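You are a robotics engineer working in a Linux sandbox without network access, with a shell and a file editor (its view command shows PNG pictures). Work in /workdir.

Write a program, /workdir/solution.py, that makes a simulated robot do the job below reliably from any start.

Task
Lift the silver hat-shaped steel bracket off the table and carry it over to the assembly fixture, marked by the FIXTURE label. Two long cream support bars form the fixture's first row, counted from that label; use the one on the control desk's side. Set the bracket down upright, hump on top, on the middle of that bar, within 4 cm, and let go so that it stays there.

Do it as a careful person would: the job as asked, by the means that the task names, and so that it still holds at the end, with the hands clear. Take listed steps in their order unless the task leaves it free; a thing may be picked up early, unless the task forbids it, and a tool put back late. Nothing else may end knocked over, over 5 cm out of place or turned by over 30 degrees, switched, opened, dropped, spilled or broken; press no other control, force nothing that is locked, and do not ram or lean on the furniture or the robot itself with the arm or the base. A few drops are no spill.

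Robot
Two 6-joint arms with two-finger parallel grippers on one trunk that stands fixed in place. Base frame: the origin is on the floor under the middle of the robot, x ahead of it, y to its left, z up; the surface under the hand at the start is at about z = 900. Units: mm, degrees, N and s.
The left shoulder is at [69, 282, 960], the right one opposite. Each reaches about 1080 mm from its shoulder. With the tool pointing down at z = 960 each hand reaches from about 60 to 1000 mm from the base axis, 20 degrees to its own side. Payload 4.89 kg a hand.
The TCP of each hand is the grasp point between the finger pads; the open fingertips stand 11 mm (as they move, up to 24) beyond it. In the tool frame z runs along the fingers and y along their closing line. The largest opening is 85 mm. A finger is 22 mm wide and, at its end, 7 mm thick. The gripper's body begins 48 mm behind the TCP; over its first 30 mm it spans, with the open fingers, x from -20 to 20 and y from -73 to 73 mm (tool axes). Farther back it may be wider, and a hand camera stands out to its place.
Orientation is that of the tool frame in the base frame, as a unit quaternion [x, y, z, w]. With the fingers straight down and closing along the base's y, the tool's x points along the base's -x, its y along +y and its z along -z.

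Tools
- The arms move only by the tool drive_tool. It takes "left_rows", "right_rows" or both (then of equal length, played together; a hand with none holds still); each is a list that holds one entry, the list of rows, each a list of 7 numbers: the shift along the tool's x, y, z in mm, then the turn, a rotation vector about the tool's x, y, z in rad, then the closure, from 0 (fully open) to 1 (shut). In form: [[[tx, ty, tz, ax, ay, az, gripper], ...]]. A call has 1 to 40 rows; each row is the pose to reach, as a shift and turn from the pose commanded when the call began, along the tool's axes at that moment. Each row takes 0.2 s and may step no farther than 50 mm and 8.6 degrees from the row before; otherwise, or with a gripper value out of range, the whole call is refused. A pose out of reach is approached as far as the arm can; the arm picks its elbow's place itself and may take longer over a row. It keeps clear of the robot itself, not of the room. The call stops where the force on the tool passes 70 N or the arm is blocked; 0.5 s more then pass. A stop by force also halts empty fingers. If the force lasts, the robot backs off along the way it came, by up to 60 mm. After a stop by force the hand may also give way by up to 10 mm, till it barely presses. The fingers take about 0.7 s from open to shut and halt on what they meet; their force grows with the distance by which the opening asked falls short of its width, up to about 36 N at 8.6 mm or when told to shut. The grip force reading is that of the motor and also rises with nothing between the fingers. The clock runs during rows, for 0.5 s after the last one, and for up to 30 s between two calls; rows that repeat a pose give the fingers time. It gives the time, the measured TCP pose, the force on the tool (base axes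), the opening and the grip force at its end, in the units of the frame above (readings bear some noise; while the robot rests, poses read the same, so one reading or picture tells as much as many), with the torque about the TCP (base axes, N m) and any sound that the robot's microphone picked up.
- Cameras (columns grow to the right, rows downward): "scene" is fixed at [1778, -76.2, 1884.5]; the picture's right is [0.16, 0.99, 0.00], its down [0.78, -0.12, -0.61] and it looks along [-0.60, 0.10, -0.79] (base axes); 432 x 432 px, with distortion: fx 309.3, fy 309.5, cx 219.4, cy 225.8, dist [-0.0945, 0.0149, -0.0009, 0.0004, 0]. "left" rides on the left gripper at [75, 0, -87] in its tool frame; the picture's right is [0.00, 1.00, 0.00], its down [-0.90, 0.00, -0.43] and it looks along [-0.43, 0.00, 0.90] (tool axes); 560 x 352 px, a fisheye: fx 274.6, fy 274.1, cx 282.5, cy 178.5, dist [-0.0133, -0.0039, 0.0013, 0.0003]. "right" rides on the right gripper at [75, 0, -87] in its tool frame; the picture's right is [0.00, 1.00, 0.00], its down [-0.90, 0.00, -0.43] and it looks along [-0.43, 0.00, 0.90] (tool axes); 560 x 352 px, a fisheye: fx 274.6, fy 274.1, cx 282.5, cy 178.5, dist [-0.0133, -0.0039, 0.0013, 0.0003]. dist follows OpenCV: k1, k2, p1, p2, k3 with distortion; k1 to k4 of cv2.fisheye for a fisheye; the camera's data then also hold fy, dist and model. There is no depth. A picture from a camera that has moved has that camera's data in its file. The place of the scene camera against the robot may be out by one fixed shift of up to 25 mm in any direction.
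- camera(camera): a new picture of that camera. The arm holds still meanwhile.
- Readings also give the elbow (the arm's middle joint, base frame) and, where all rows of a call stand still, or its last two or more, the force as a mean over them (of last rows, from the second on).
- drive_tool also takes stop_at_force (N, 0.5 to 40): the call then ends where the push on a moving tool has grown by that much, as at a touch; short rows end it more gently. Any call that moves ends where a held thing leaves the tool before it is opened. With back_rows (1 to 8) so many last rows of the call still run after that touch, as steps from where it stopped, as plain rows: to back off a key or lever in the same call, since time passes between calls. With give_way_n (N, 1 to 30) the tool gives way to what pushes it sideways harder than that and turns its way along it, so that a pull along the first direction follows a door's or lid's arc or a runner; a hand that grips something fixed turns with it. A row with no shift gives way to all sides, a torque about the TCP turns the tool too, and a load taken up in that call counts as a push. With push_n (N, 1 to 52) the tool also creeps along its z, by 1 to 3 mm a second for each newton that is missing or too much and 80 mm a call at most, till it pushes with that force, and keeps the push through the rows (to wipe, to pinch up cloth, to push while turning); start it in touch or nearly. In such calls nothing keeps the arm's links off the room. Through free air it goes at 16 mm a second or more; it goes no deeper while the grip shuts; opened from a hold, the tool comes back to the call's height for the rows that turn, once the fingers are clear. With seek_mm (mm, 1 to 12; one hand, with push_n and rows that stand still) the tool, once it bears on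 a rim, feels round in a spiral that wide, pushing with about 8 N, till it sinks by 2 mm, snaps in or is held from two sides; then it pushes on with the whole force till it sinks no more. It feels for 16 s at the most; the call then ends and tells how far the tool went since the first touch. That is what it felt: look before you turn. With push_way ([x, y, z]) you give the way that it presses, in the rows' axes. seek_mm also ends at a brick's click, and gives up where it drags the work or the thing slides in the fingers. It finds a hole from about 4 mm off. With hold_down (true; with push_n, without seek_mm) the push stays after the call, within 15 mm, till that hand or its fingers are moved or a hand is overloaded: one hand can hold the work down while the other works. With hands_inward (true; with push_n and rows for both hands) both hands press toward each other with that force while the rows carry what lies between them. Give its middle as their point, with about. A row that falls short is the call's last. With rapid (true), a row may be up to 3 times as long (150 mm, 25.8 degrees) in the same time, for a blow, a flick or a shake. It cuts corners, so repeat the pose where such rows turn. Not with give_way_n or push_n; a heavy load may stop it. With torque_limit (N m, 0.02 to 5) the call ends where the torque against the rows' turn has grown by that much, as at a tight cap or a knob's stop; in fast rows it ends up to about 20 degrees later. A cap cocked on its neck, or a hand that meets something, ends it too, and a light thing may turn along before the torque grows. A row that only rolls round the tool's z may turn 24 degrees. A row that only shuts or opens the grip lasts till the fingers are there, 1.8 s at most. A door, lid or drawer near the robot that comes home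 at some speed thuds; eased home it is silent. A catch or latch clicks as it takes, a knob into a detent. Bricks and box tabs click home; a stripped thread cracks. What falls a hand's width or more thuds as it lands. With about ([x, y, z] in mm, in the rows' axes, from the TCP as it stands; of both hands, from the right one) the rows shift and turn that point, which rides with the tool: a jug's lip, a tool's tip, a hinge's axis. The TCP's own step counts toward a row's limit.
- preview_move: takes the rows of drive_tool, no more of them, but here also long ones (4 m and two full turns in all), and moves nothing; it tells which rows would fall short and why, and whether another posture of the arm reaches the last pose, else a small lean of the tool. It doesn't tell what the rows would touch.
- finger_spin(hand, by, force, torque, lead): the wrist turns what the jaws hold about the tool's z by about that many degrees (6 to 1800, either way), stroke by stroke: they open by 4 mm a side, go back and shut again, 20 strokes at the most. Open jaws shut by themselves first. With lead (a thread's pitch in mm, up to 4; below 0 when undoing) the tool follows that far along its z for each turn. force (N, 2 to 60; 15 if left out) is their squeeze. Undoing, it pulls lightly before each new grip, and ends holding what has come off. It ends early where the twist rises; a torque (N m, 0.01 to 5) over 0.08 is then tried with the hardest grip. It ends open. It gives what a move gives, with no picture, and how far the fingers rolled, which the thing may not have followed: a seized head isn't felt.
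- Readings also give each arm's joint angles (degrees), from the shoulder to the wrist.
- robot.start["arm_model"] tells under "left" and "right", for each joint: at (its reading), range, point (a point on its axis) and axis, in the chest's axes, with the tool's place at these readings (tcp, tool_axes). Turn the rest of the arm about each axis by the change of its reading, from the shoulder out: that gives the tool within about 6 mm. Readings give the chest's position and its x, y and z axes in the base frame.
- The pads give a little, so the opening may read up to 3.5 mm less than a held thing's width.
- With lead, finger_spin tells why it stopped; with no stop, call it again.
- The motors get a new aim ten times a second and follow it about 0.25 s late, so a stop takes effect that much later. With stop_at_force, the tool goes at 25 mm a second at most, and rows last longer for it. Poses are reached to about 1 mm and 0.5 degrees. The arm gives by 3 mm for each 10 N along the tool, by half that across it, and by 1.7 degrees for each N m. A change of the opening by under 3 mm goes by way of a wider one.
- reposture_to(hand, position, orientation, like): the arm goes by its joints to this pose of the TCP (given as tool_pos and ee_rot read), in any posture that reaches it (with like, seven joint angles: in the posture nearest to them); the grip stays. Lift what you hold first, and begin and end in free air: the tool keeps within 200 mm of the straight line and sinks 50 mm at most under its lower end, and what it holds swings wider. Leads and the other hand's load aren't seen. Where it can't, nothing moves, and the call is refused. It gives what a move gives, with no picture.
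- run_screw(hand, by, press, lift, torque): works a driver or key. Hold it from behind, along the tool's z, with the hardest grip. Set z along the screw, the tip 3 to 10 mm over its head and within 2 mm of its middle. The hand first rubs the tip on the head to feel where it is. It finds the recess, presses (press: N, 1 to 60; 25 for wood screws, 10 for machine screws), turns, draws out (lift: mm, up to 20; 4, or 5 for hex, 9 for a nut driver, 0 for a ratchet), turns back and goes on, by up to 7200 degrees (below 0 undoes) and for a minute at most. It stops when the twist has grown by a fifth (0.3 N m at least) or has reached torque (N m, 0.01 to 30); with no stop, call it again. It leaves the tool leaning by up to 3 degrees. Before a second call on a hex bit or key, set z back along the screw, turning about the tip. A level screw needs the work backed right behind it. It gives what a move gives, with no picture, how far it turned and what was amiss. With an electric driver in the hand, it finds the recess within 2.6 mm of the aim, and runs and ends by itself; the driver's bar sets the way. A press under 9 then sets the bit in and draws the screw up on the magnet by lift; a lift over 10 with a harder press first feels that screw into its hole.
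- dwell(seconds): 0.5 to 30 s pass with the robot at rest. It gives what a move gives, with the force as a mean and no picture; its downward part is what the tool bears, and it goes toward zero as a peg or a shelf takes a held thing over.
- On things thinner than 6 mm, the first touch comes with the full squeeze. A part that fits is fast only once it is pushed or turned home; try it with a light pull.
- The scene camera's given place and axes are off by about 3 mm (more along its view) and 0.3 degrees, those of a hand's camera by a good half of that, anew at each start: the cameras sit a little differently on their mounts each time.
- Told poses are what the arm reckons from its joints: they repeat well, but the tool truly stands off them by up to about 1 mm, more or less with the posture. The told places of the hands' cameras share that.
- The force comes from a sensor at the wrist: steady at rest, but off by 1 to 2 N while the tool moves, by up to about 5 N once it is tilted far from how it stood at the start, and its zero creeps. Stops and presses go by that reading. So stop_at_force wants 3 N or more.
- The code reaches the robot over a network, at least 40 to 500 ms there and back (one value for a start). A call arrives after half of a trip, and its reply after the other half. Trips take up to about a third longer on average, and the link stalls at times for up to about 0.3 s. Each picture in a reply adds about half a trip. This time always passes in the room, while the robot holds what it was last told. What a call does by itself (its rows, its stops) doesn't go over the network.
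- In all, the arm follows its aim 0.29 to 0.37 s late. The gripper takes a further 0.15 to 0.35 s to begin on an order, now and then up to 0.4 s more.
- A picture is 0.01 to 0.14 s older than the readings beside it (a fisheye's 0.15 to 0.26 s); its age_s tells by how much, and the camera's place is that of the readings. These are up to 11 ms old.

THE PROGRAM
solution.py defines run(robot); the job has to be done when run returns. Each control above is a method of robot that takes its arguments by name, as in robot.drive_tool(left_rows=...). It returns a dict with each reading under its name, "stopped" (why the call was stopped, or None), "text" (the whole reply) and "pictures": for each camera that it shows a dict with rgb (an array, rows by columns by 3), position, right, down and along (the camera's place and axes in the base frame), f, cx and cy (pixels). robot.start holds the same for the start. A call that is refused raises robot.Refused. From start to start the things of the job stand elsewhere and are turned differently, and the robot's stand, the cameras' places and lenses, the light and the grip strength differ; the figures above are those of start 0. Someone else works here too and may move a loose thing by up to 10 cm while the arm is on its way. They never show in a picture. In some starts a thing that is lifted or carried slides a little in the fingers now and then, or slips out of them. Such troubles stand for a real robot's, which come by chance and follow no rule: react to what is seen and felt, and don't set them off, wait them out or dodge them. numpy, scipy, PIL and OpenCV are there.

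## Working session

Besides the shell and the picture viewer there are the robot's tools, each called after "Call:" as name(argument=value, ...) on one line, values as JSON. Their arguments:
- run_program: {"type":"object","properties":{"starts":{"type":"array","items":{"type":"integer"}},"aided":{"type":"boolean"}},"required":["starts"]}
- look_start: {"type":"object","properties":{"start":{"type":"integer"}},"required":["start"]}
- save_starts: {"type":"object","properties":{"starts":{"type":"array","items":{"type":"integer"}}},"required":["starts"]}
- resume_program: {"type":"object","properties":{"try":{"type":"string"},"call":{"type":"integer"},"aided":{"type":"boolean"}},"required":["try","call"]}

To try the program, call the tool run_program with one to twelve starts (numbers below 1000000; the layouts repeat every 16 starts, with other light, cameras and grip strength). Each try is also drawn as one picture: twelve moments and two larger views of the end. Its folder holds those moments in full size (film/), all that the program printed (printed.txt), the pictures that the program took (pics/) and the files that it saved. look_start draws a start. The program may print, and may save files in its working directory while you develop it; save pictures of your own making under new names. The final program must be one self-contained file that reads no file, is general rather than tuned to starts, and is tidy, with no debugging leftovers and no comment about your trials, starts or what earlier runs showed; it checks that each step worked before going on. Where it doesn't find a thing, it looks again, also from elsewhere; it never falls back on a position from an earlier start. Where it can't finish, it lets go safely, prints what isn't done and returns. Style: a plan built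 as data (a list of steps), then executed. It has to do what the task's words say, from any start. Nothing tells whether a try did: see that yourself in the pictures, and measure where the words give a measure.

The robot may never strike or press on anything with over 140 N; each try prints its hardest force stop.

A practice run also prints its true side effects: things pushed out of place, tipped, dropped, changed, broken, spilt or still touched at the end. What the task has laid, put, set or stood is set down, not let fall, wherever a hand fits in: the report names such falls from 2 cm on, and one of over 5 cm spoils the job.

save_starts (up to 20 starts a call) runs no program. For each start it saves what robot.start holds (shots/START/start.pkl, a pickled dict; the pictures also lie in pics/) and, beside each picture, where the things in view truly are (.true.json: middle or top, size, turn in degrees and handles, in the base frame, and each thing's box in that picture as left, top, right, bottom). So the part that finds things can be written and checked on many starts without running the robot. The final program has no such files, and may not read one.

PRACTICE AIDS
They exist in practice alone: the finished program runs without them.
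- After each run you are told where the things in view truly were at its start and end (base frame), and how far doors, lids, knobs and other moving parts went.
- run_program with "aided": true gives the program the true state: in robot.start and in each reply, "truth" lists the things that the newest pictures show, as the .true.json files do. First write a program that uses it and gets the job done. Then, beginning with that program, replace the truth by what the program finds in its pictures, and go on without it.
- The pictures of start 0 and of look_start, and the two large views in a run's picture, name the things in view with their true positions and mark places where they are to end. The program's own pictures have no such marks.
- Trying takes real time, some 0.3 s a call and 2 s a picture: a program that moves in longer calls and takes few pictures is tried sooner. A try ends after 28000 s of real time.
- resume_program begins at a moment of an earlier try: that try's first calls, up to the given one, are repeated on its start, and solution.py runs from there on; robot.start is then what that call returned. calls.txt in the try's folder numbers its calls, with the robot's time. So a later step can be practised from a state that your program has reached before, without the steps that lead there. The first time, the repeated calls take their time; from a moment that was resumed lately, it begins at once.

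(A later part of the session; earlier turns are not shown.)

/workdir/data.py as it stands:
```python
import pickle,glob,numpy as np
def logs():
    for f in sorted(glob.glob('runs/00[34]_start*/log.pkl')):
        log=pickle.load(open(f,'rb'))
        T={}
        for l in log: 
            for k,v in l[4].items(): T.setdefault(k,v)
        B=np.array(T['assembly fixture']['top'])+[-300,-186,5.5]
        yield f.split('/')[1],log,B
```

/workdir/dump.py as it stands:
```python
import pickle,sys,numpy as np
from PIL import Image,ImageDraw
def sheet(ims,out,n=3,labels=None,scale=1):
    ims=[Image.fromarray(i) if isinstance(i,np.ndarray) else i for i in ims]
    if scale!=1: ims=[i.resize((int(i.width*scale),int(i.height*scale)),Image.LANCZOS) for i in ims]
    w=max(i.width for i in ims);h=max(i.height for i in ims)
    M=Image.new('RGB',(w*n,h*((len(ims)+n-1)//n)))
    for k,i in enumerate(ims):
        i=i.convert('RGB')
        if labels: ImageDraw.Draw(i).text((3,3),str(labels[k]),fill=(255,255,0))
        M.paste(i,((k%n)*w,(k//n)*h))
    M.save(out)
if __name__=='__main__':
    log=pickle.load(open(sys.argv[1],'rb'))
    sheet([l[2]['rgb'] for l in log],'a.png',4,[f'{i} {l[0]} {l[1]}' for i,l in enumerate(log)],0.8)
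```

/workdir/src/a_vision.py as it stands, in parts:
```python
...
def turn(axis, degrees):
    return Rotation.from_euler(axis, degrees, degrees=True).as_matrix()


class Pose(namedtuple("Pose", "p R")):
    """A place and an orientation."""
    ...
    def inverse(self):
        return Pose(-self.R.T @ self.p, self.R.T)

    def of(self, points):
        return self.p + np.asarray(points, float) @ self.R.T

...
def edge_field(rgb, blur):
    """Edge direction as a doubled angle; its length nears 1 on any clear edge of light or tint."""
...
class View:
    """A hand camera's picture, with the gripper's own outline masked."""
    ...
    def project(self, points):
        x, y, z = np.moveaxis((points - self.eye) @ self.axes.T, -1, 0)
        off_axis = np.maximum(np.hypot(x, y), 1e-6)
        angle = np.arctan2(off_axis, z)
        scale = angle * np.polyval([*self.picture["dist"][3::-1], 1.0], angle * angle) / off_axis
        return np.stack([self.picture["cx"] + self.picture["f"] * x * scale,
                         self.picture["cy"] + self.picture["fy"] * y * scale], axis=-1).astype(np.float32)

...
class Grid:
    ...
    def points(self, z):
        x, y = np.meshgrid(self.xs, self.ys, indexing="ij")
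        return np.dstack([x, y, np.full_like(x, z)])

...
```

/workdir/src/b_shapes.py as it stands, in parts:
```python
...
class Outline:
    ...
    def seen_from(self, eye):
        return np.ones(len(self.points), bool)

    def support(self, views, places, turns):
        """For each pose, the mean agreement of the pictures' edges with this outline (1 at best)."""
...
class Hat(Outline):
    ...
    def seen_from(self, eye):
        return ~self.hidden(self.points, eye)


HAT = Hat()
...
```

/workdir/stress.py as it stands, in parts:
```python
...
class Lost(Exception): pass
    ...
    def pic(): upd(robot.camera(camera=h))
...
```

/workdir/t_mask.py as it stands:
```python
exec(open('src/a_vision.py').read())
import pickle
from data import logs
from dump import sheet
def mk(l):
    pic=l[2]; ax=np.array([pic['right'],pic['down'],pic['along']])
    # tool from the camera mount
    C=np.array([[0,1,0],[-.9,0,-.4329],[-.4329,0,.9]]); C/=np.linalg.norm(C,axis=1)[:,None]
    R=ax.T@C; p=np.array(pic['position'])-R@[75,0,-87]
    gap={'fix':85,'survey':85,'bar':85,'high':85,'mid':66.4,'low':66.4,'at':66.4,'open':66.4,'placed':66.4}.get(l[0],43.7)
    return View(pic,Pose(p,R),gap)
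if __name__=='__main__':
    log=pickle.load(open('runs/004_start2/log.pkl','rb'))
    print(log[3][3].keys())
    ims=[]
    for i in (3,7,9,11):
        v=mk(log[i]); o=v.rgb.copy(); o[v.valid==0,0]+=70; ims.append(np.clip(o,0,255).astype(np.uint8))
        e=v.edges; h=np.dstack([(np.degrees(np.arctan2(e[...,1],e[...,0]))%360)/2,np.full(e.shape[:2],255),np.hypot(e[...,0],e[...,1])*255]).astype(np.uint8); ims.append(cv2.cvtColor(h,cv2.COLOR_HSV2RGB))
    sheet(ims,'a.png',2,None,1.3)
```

```bash
cd /workdir && cat > t_view.py <<'E'
import sys,time
exec(open('t_mask.py').read().split("if __name__")[0]); exec(open('src/b_shapes.py').read())
def draw(v,pose,col=(255,0,0),o=None,shape=None):
    shape=shape or HAT
    o=np.ascontiguousarray(v.picture['rgb'].copy()) if o is None else o
    px=v.project(pose.of(shape.points[shape.seen_from(pose.inverse().of(v.eye))]))
    for p in px: cv2.circle(o,(int(round(p[0])),int(round(p[1]))),0,col,-1)
    return o
def field(v):
    e=v.edges; h=np.dstack([(np.degrees(np.arctan2(e[...,1],e[...,0]))%360)/2,np.full(e.shape[:2],255),np.clip(np.hypot(e[...,0],e[...,1])*255,0,255)]).astype(np.uint8); return cv2.cvtColor(h,cv2.COLOR_HSV2RGB)
if __name__=='__main__':
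    L={n:log for n,log,B in logs()}
    ims=[];lab=[]
    for n,tag,k in [('004_start1','low',0),('004_start1','at',0),('004_start4','at',0),('004_start6','low',0),('004_start1','survey',0),('004_start4','survey',0)]:
        l=[l for l in L[n] if l[0]==tag][k]; v=mk(l); t=l[4]['silver hat bracket']
        ims+=[v.picture['rgb'],draw(v,Pose(np.array(t['centre']),turn('z',t['yaw']))),field(v)]; lab+=[n+tag]*3
    sheet(ims,'a.png',3,lab,1)
E
python t_view.py
```

```text
(no output)
```

View /workdir/a.png

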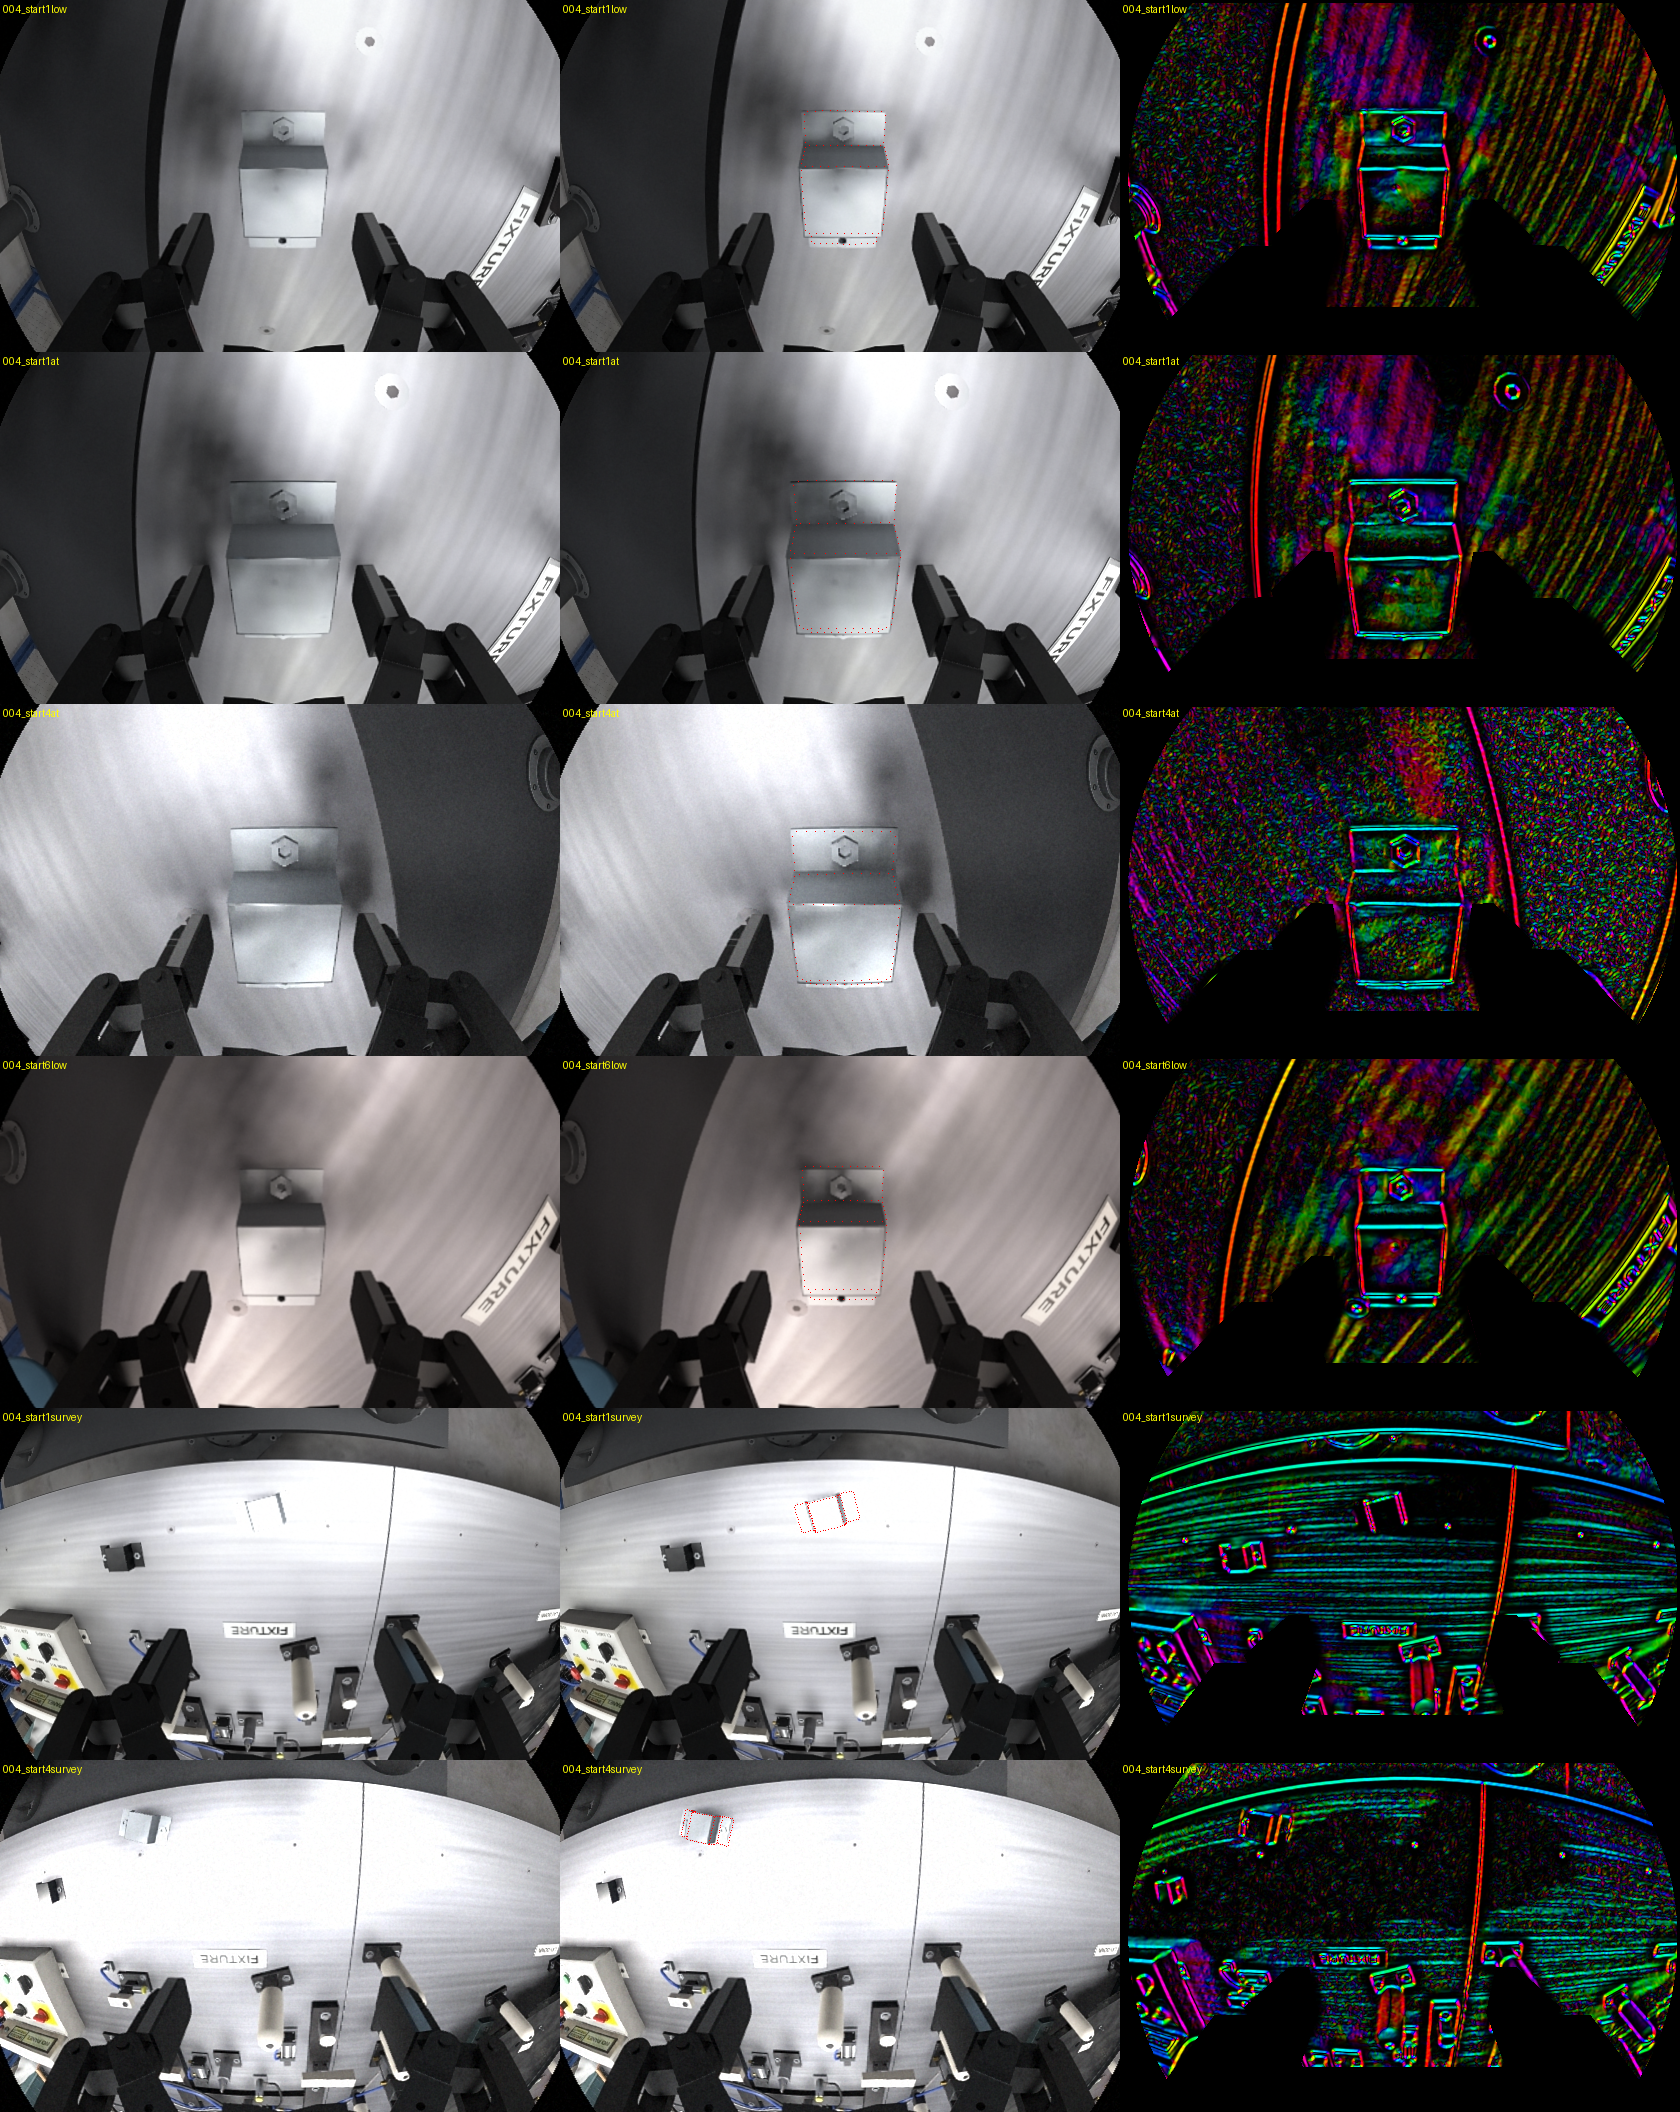

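```bash
cd /workdir && cat > t_cal.py <<'E'
exec(open('t_view.py').read().split("if __name__")[0])
from scipy.optimize import minimize
D=[]
for n,log,B in logs():
    if n.startswith('003'): continue
    # last approach before the grip
    gi=[i for i,l in enumerate(log) if l[0]=='grip'][0]
    ls=log[gi-3:gi]; t=ls[-1][4]['silver hat bracket']
    ls=[l for l in ls if l[4]['silver hat bracket']['centre']==t['centre']]
    vs=[mk(l) for l in ls]
    for v in vs: v.edges=np.dstack([edge_field(v.rgb,1.8)*v.valid[...,None],v.valid])
    D.append((n,vs,Pose(np.array(t['centre']),turn('z',t['yaw']))))
def model(q):
    e,zf,uf,ut,zt,w=q
    Hat.PROFILE=np.array([(-e,zf),(-uf,zf),(-ut,zt),(ut,zt),(uf,zf),(e,zf)]);Hat.WIDTH=w
    return Hat()
q=np.array([45,-9.7,25.3,21,10.3,44.])
P=[d[2] for d in D]
for it in range(4):
    H=model(q)
    for i,(n,vs,p0) in enumerate(D):
        for sp in (2,1,.5): P[i],s=H.fit(vs,P[i],np.array([1,1,1,.5,.5,.5])*sp)
        if it==3: print(n,len(vs),round(s,2),np.round(vs[-1].tool.R.T@(P[i].p-p0.p),1),np.round(vs[-1].tool.R.T@Rotation.from_matrix(P[i].R@p0.R.T).as_rotvec(degrees=True),1))
    def f(x):
        H=model(x); return -np.mean([H.support(vs,P[i].p[None],P[i].R[None])[0] for i,(n,vs,p0) in enumerate(D)])
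    r=minimize(f,q,method='Nelder-Mead',options=dict(initial_simplex=np.vstack([q,q+np.eye(6)*1.2]),maxfev=150)); q=r.x; print(np.round(q,1),r.fun)
H=model(q)
ims=[]
for i in (0,3,5):
  for v in D[i][1][-2:]:
    o=cv2.resize(v.picture['rgb'][90:320,190:380],None,fx=3,fy=3,interpolation=cv2.INTER_CUBIC)
    for p in v.project(P[i].of(H.points[H.seen_from(P[i].inverse().of(v.eye))])): cv2.circle(o,(int((p[0]-190+.5)*3),int((p[1]-90+.5)*3)),1,(255,0,0),-1)
    ims.append(o)
sheet(ims,'a.png',3)
E
python t_cal.py
```

```text
Traceback (most recent call last):
  File "/workdir/t_cal.py", line 1, in <module>
    exec(open('t_view.py').read().split("if __name__")[0])
    ~~~~^^^^^^^^^^^^^^^^^^^^^^^^^^^^^^^^^^^^^^^^^^^^^^^^^^
  File "<string>", line 2
    exec(open('t_mask.py').read().split("
                                        ^
SyntaxError: unterminated string literal (detected at line 2)
```

View /workdir/a.png

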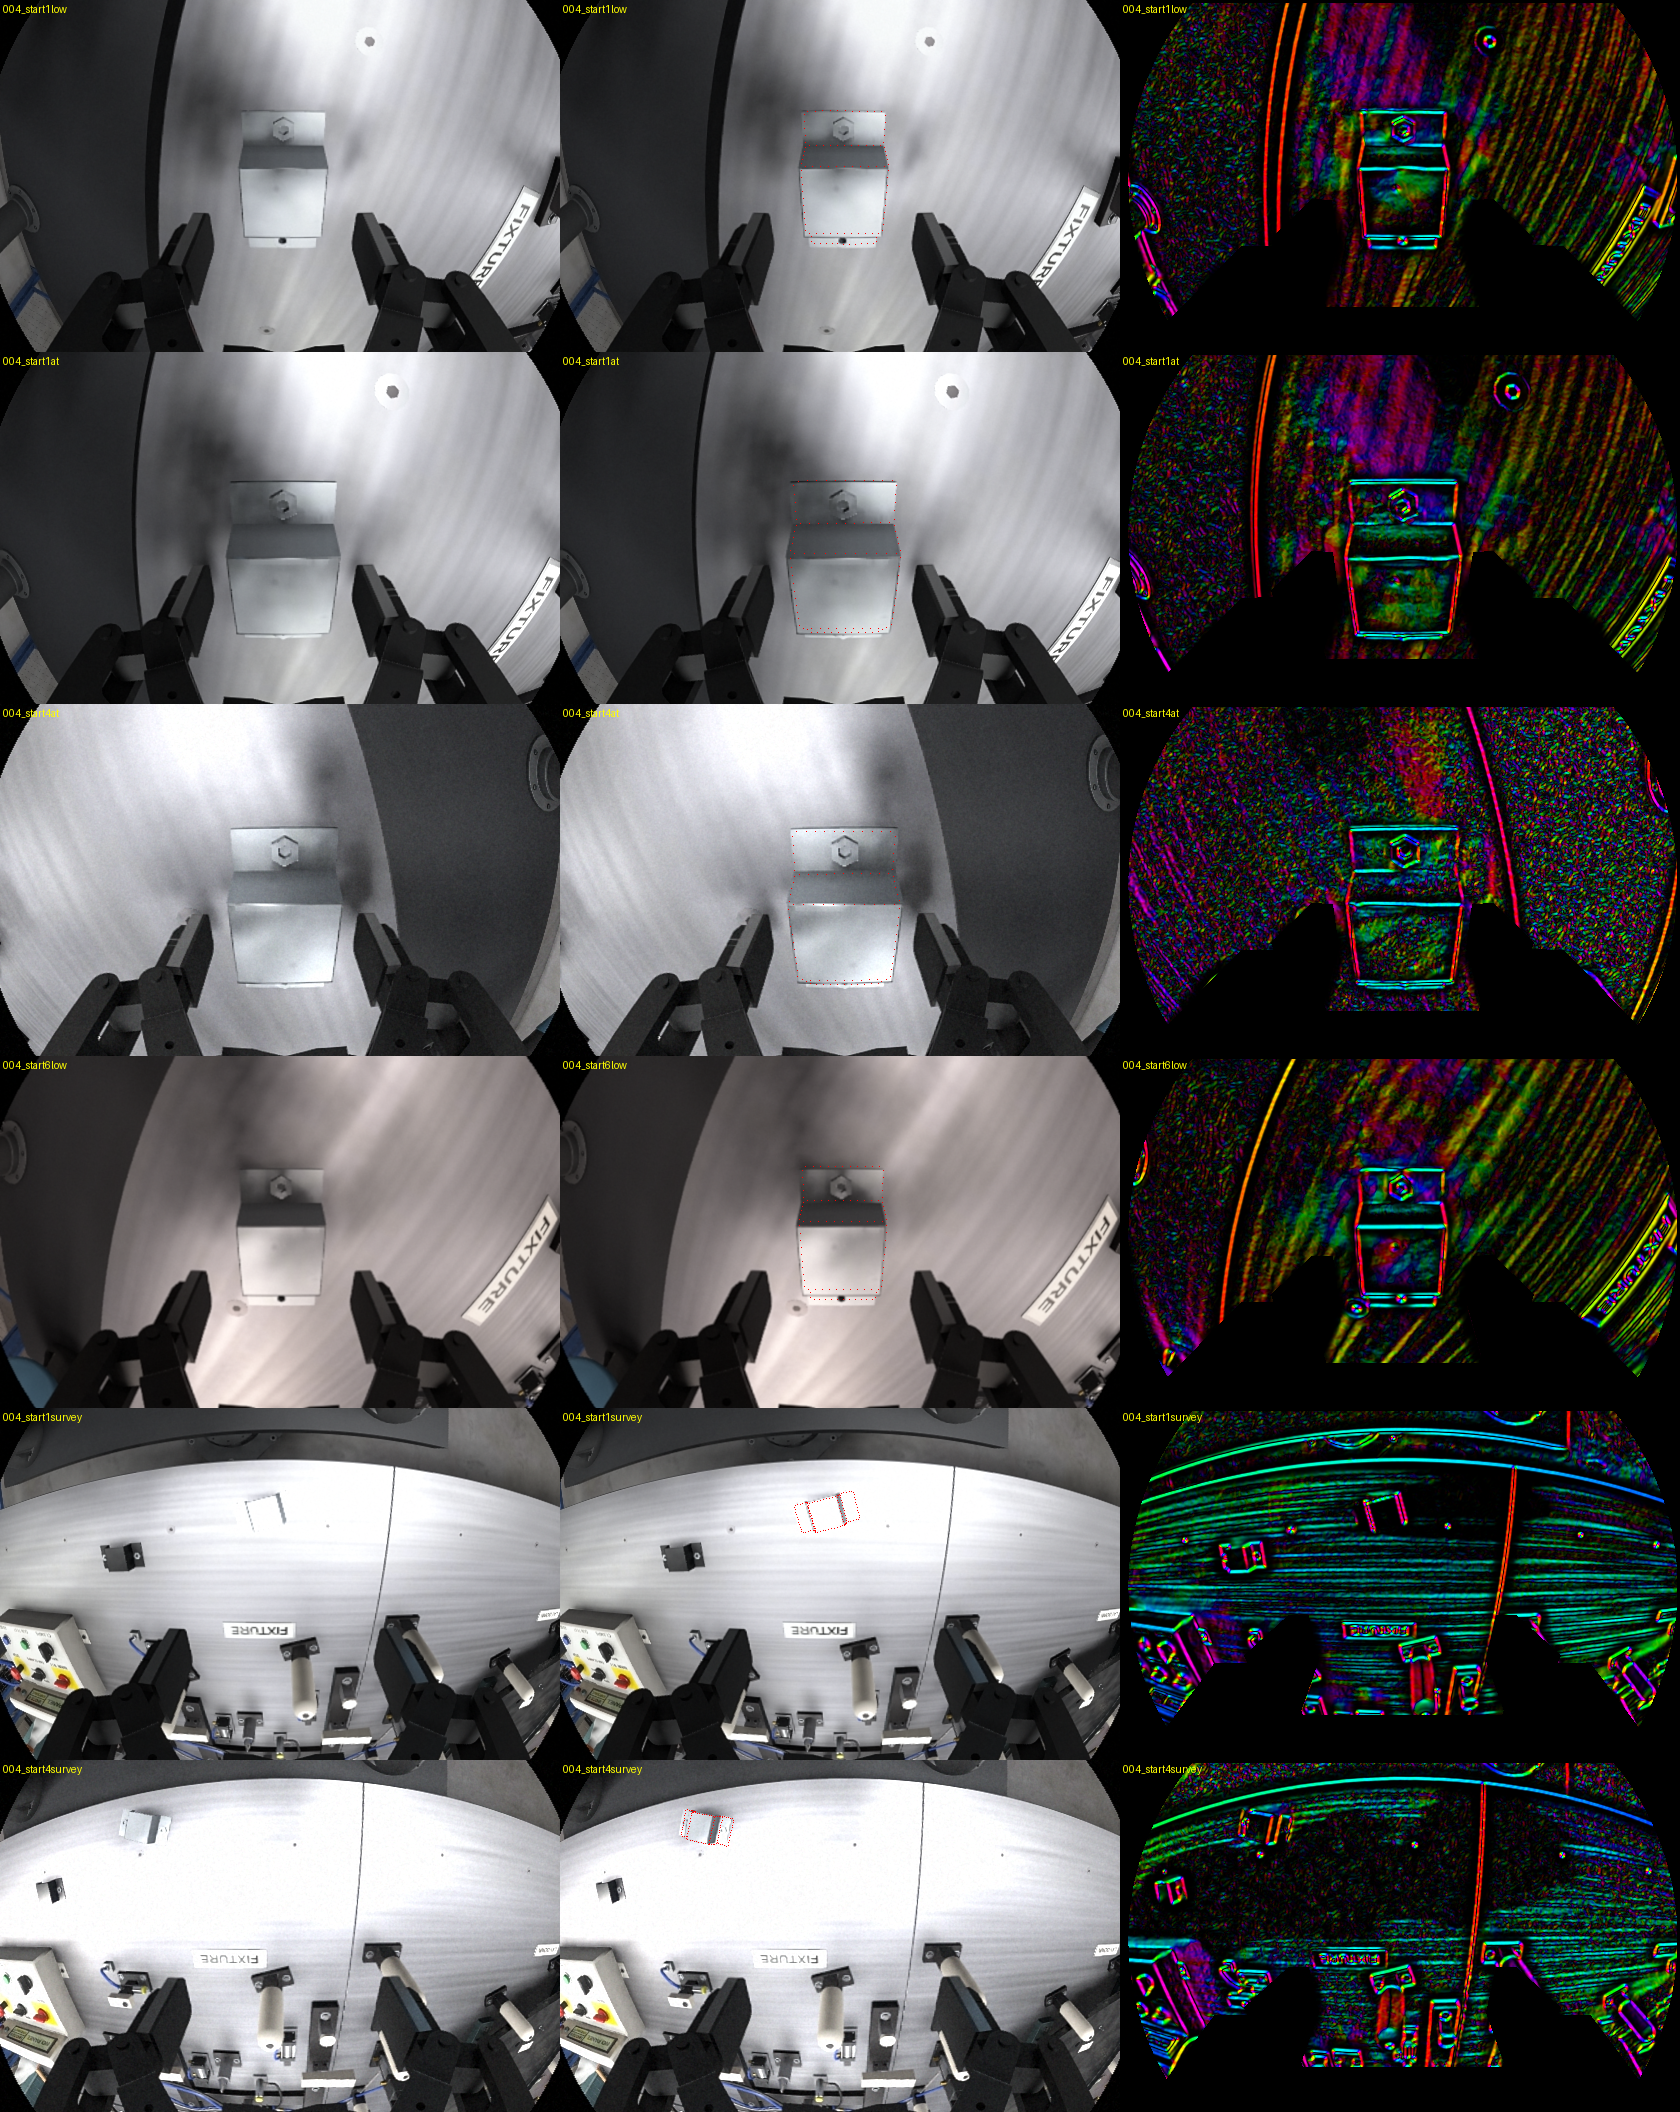

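```bash
cd /workdir && cat > dev.py <<'E'
import sys,time,glob,pickle
for f in sorted(glob.glob('/workdir/src/*.py')): exec(compile(open(f).read(),f,'exec'))
from data import logs
from dump import sheet
def mkpic(pic,gap):
    ax=np.array([pic['right'],pic['down'],pic['along']])
    C=np.array([[0,1,0],[-.9,0,-.4329],[-.4329,0,.9]]); C/=np.linalg.norm(C,axis=1)[:,None]
    R=ax.T@C; p=np.array(pic['position'])-R@[75,0,-87]
    return View(pic,Pose(p,R),gap)
def mk(l):
    return mkpic(l[2],{'fix':85,'survey':85,'bar':85,'high':85,'mid':66.4,'low':66.4,'at':66.4,'open':66.4,'placed':66.4}.get(l[0],43.7))
def draw(v,pose,col=(255,0,0),o=None,shape=None):
    shape=shape or HAT
    o=np.ascontiguousarray(v.picture['rgb'].copy()) if o is None else o
    px=v.project(pose.of(shape.points[shape.seen_from(pose.inverse().of(v.eye))]))
    for p in px: cv2.circle(o,(int(round(p[0])),int(round(p[1]))),0,col,-1)
    return o
E
sed -i '1s/.*/import dev; from dev import */' t_cal.py && python t_cal.py
```

```text
[45.  -8.3 26.7 20.8 10.2 43.7] -0.6292806275798304
[44.9 -7.9 26.9 20.6 10.1 43.5] -0.6541606028055407
[44.9 -7.8 26.9 20.6 10.2 43.4] -0.6585318178856687
004_start1 3 0.65 [ 0.5 -0.7 -3.3] [ 1.  -0.2  0.2]
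004_start2 3 0.6 [-1.6 -1.2  1.1] [-0.7 -0.2 -0.2]
004_start3 3 0.71 [-1.3  0.4  0.3] [-1.   0.3 -0.3]
004_start4 3 0.7 [ 2.4  0.1 -3. ] [-0.9 -0.4 -0.1]
004_start5 3 0.67 [-0.6 -0.8 -1.7] [-0.3  0.8 -0.1]
004_start6 3 0.63 [-0.6 -0.9 -4. ] [0.8 0.6 0.5]
004_start7 3 0.64 [ 2.7  0.3 -0.5] [-0.5 -0.3  0.3]
004_start9 3 0.67 [ 1.7 -0.6  1.1] [-1.3 -0.4  0.1]
[44.9 -7.8 26.9 20.6 10.2 43.4] -0.6593618071820406
```

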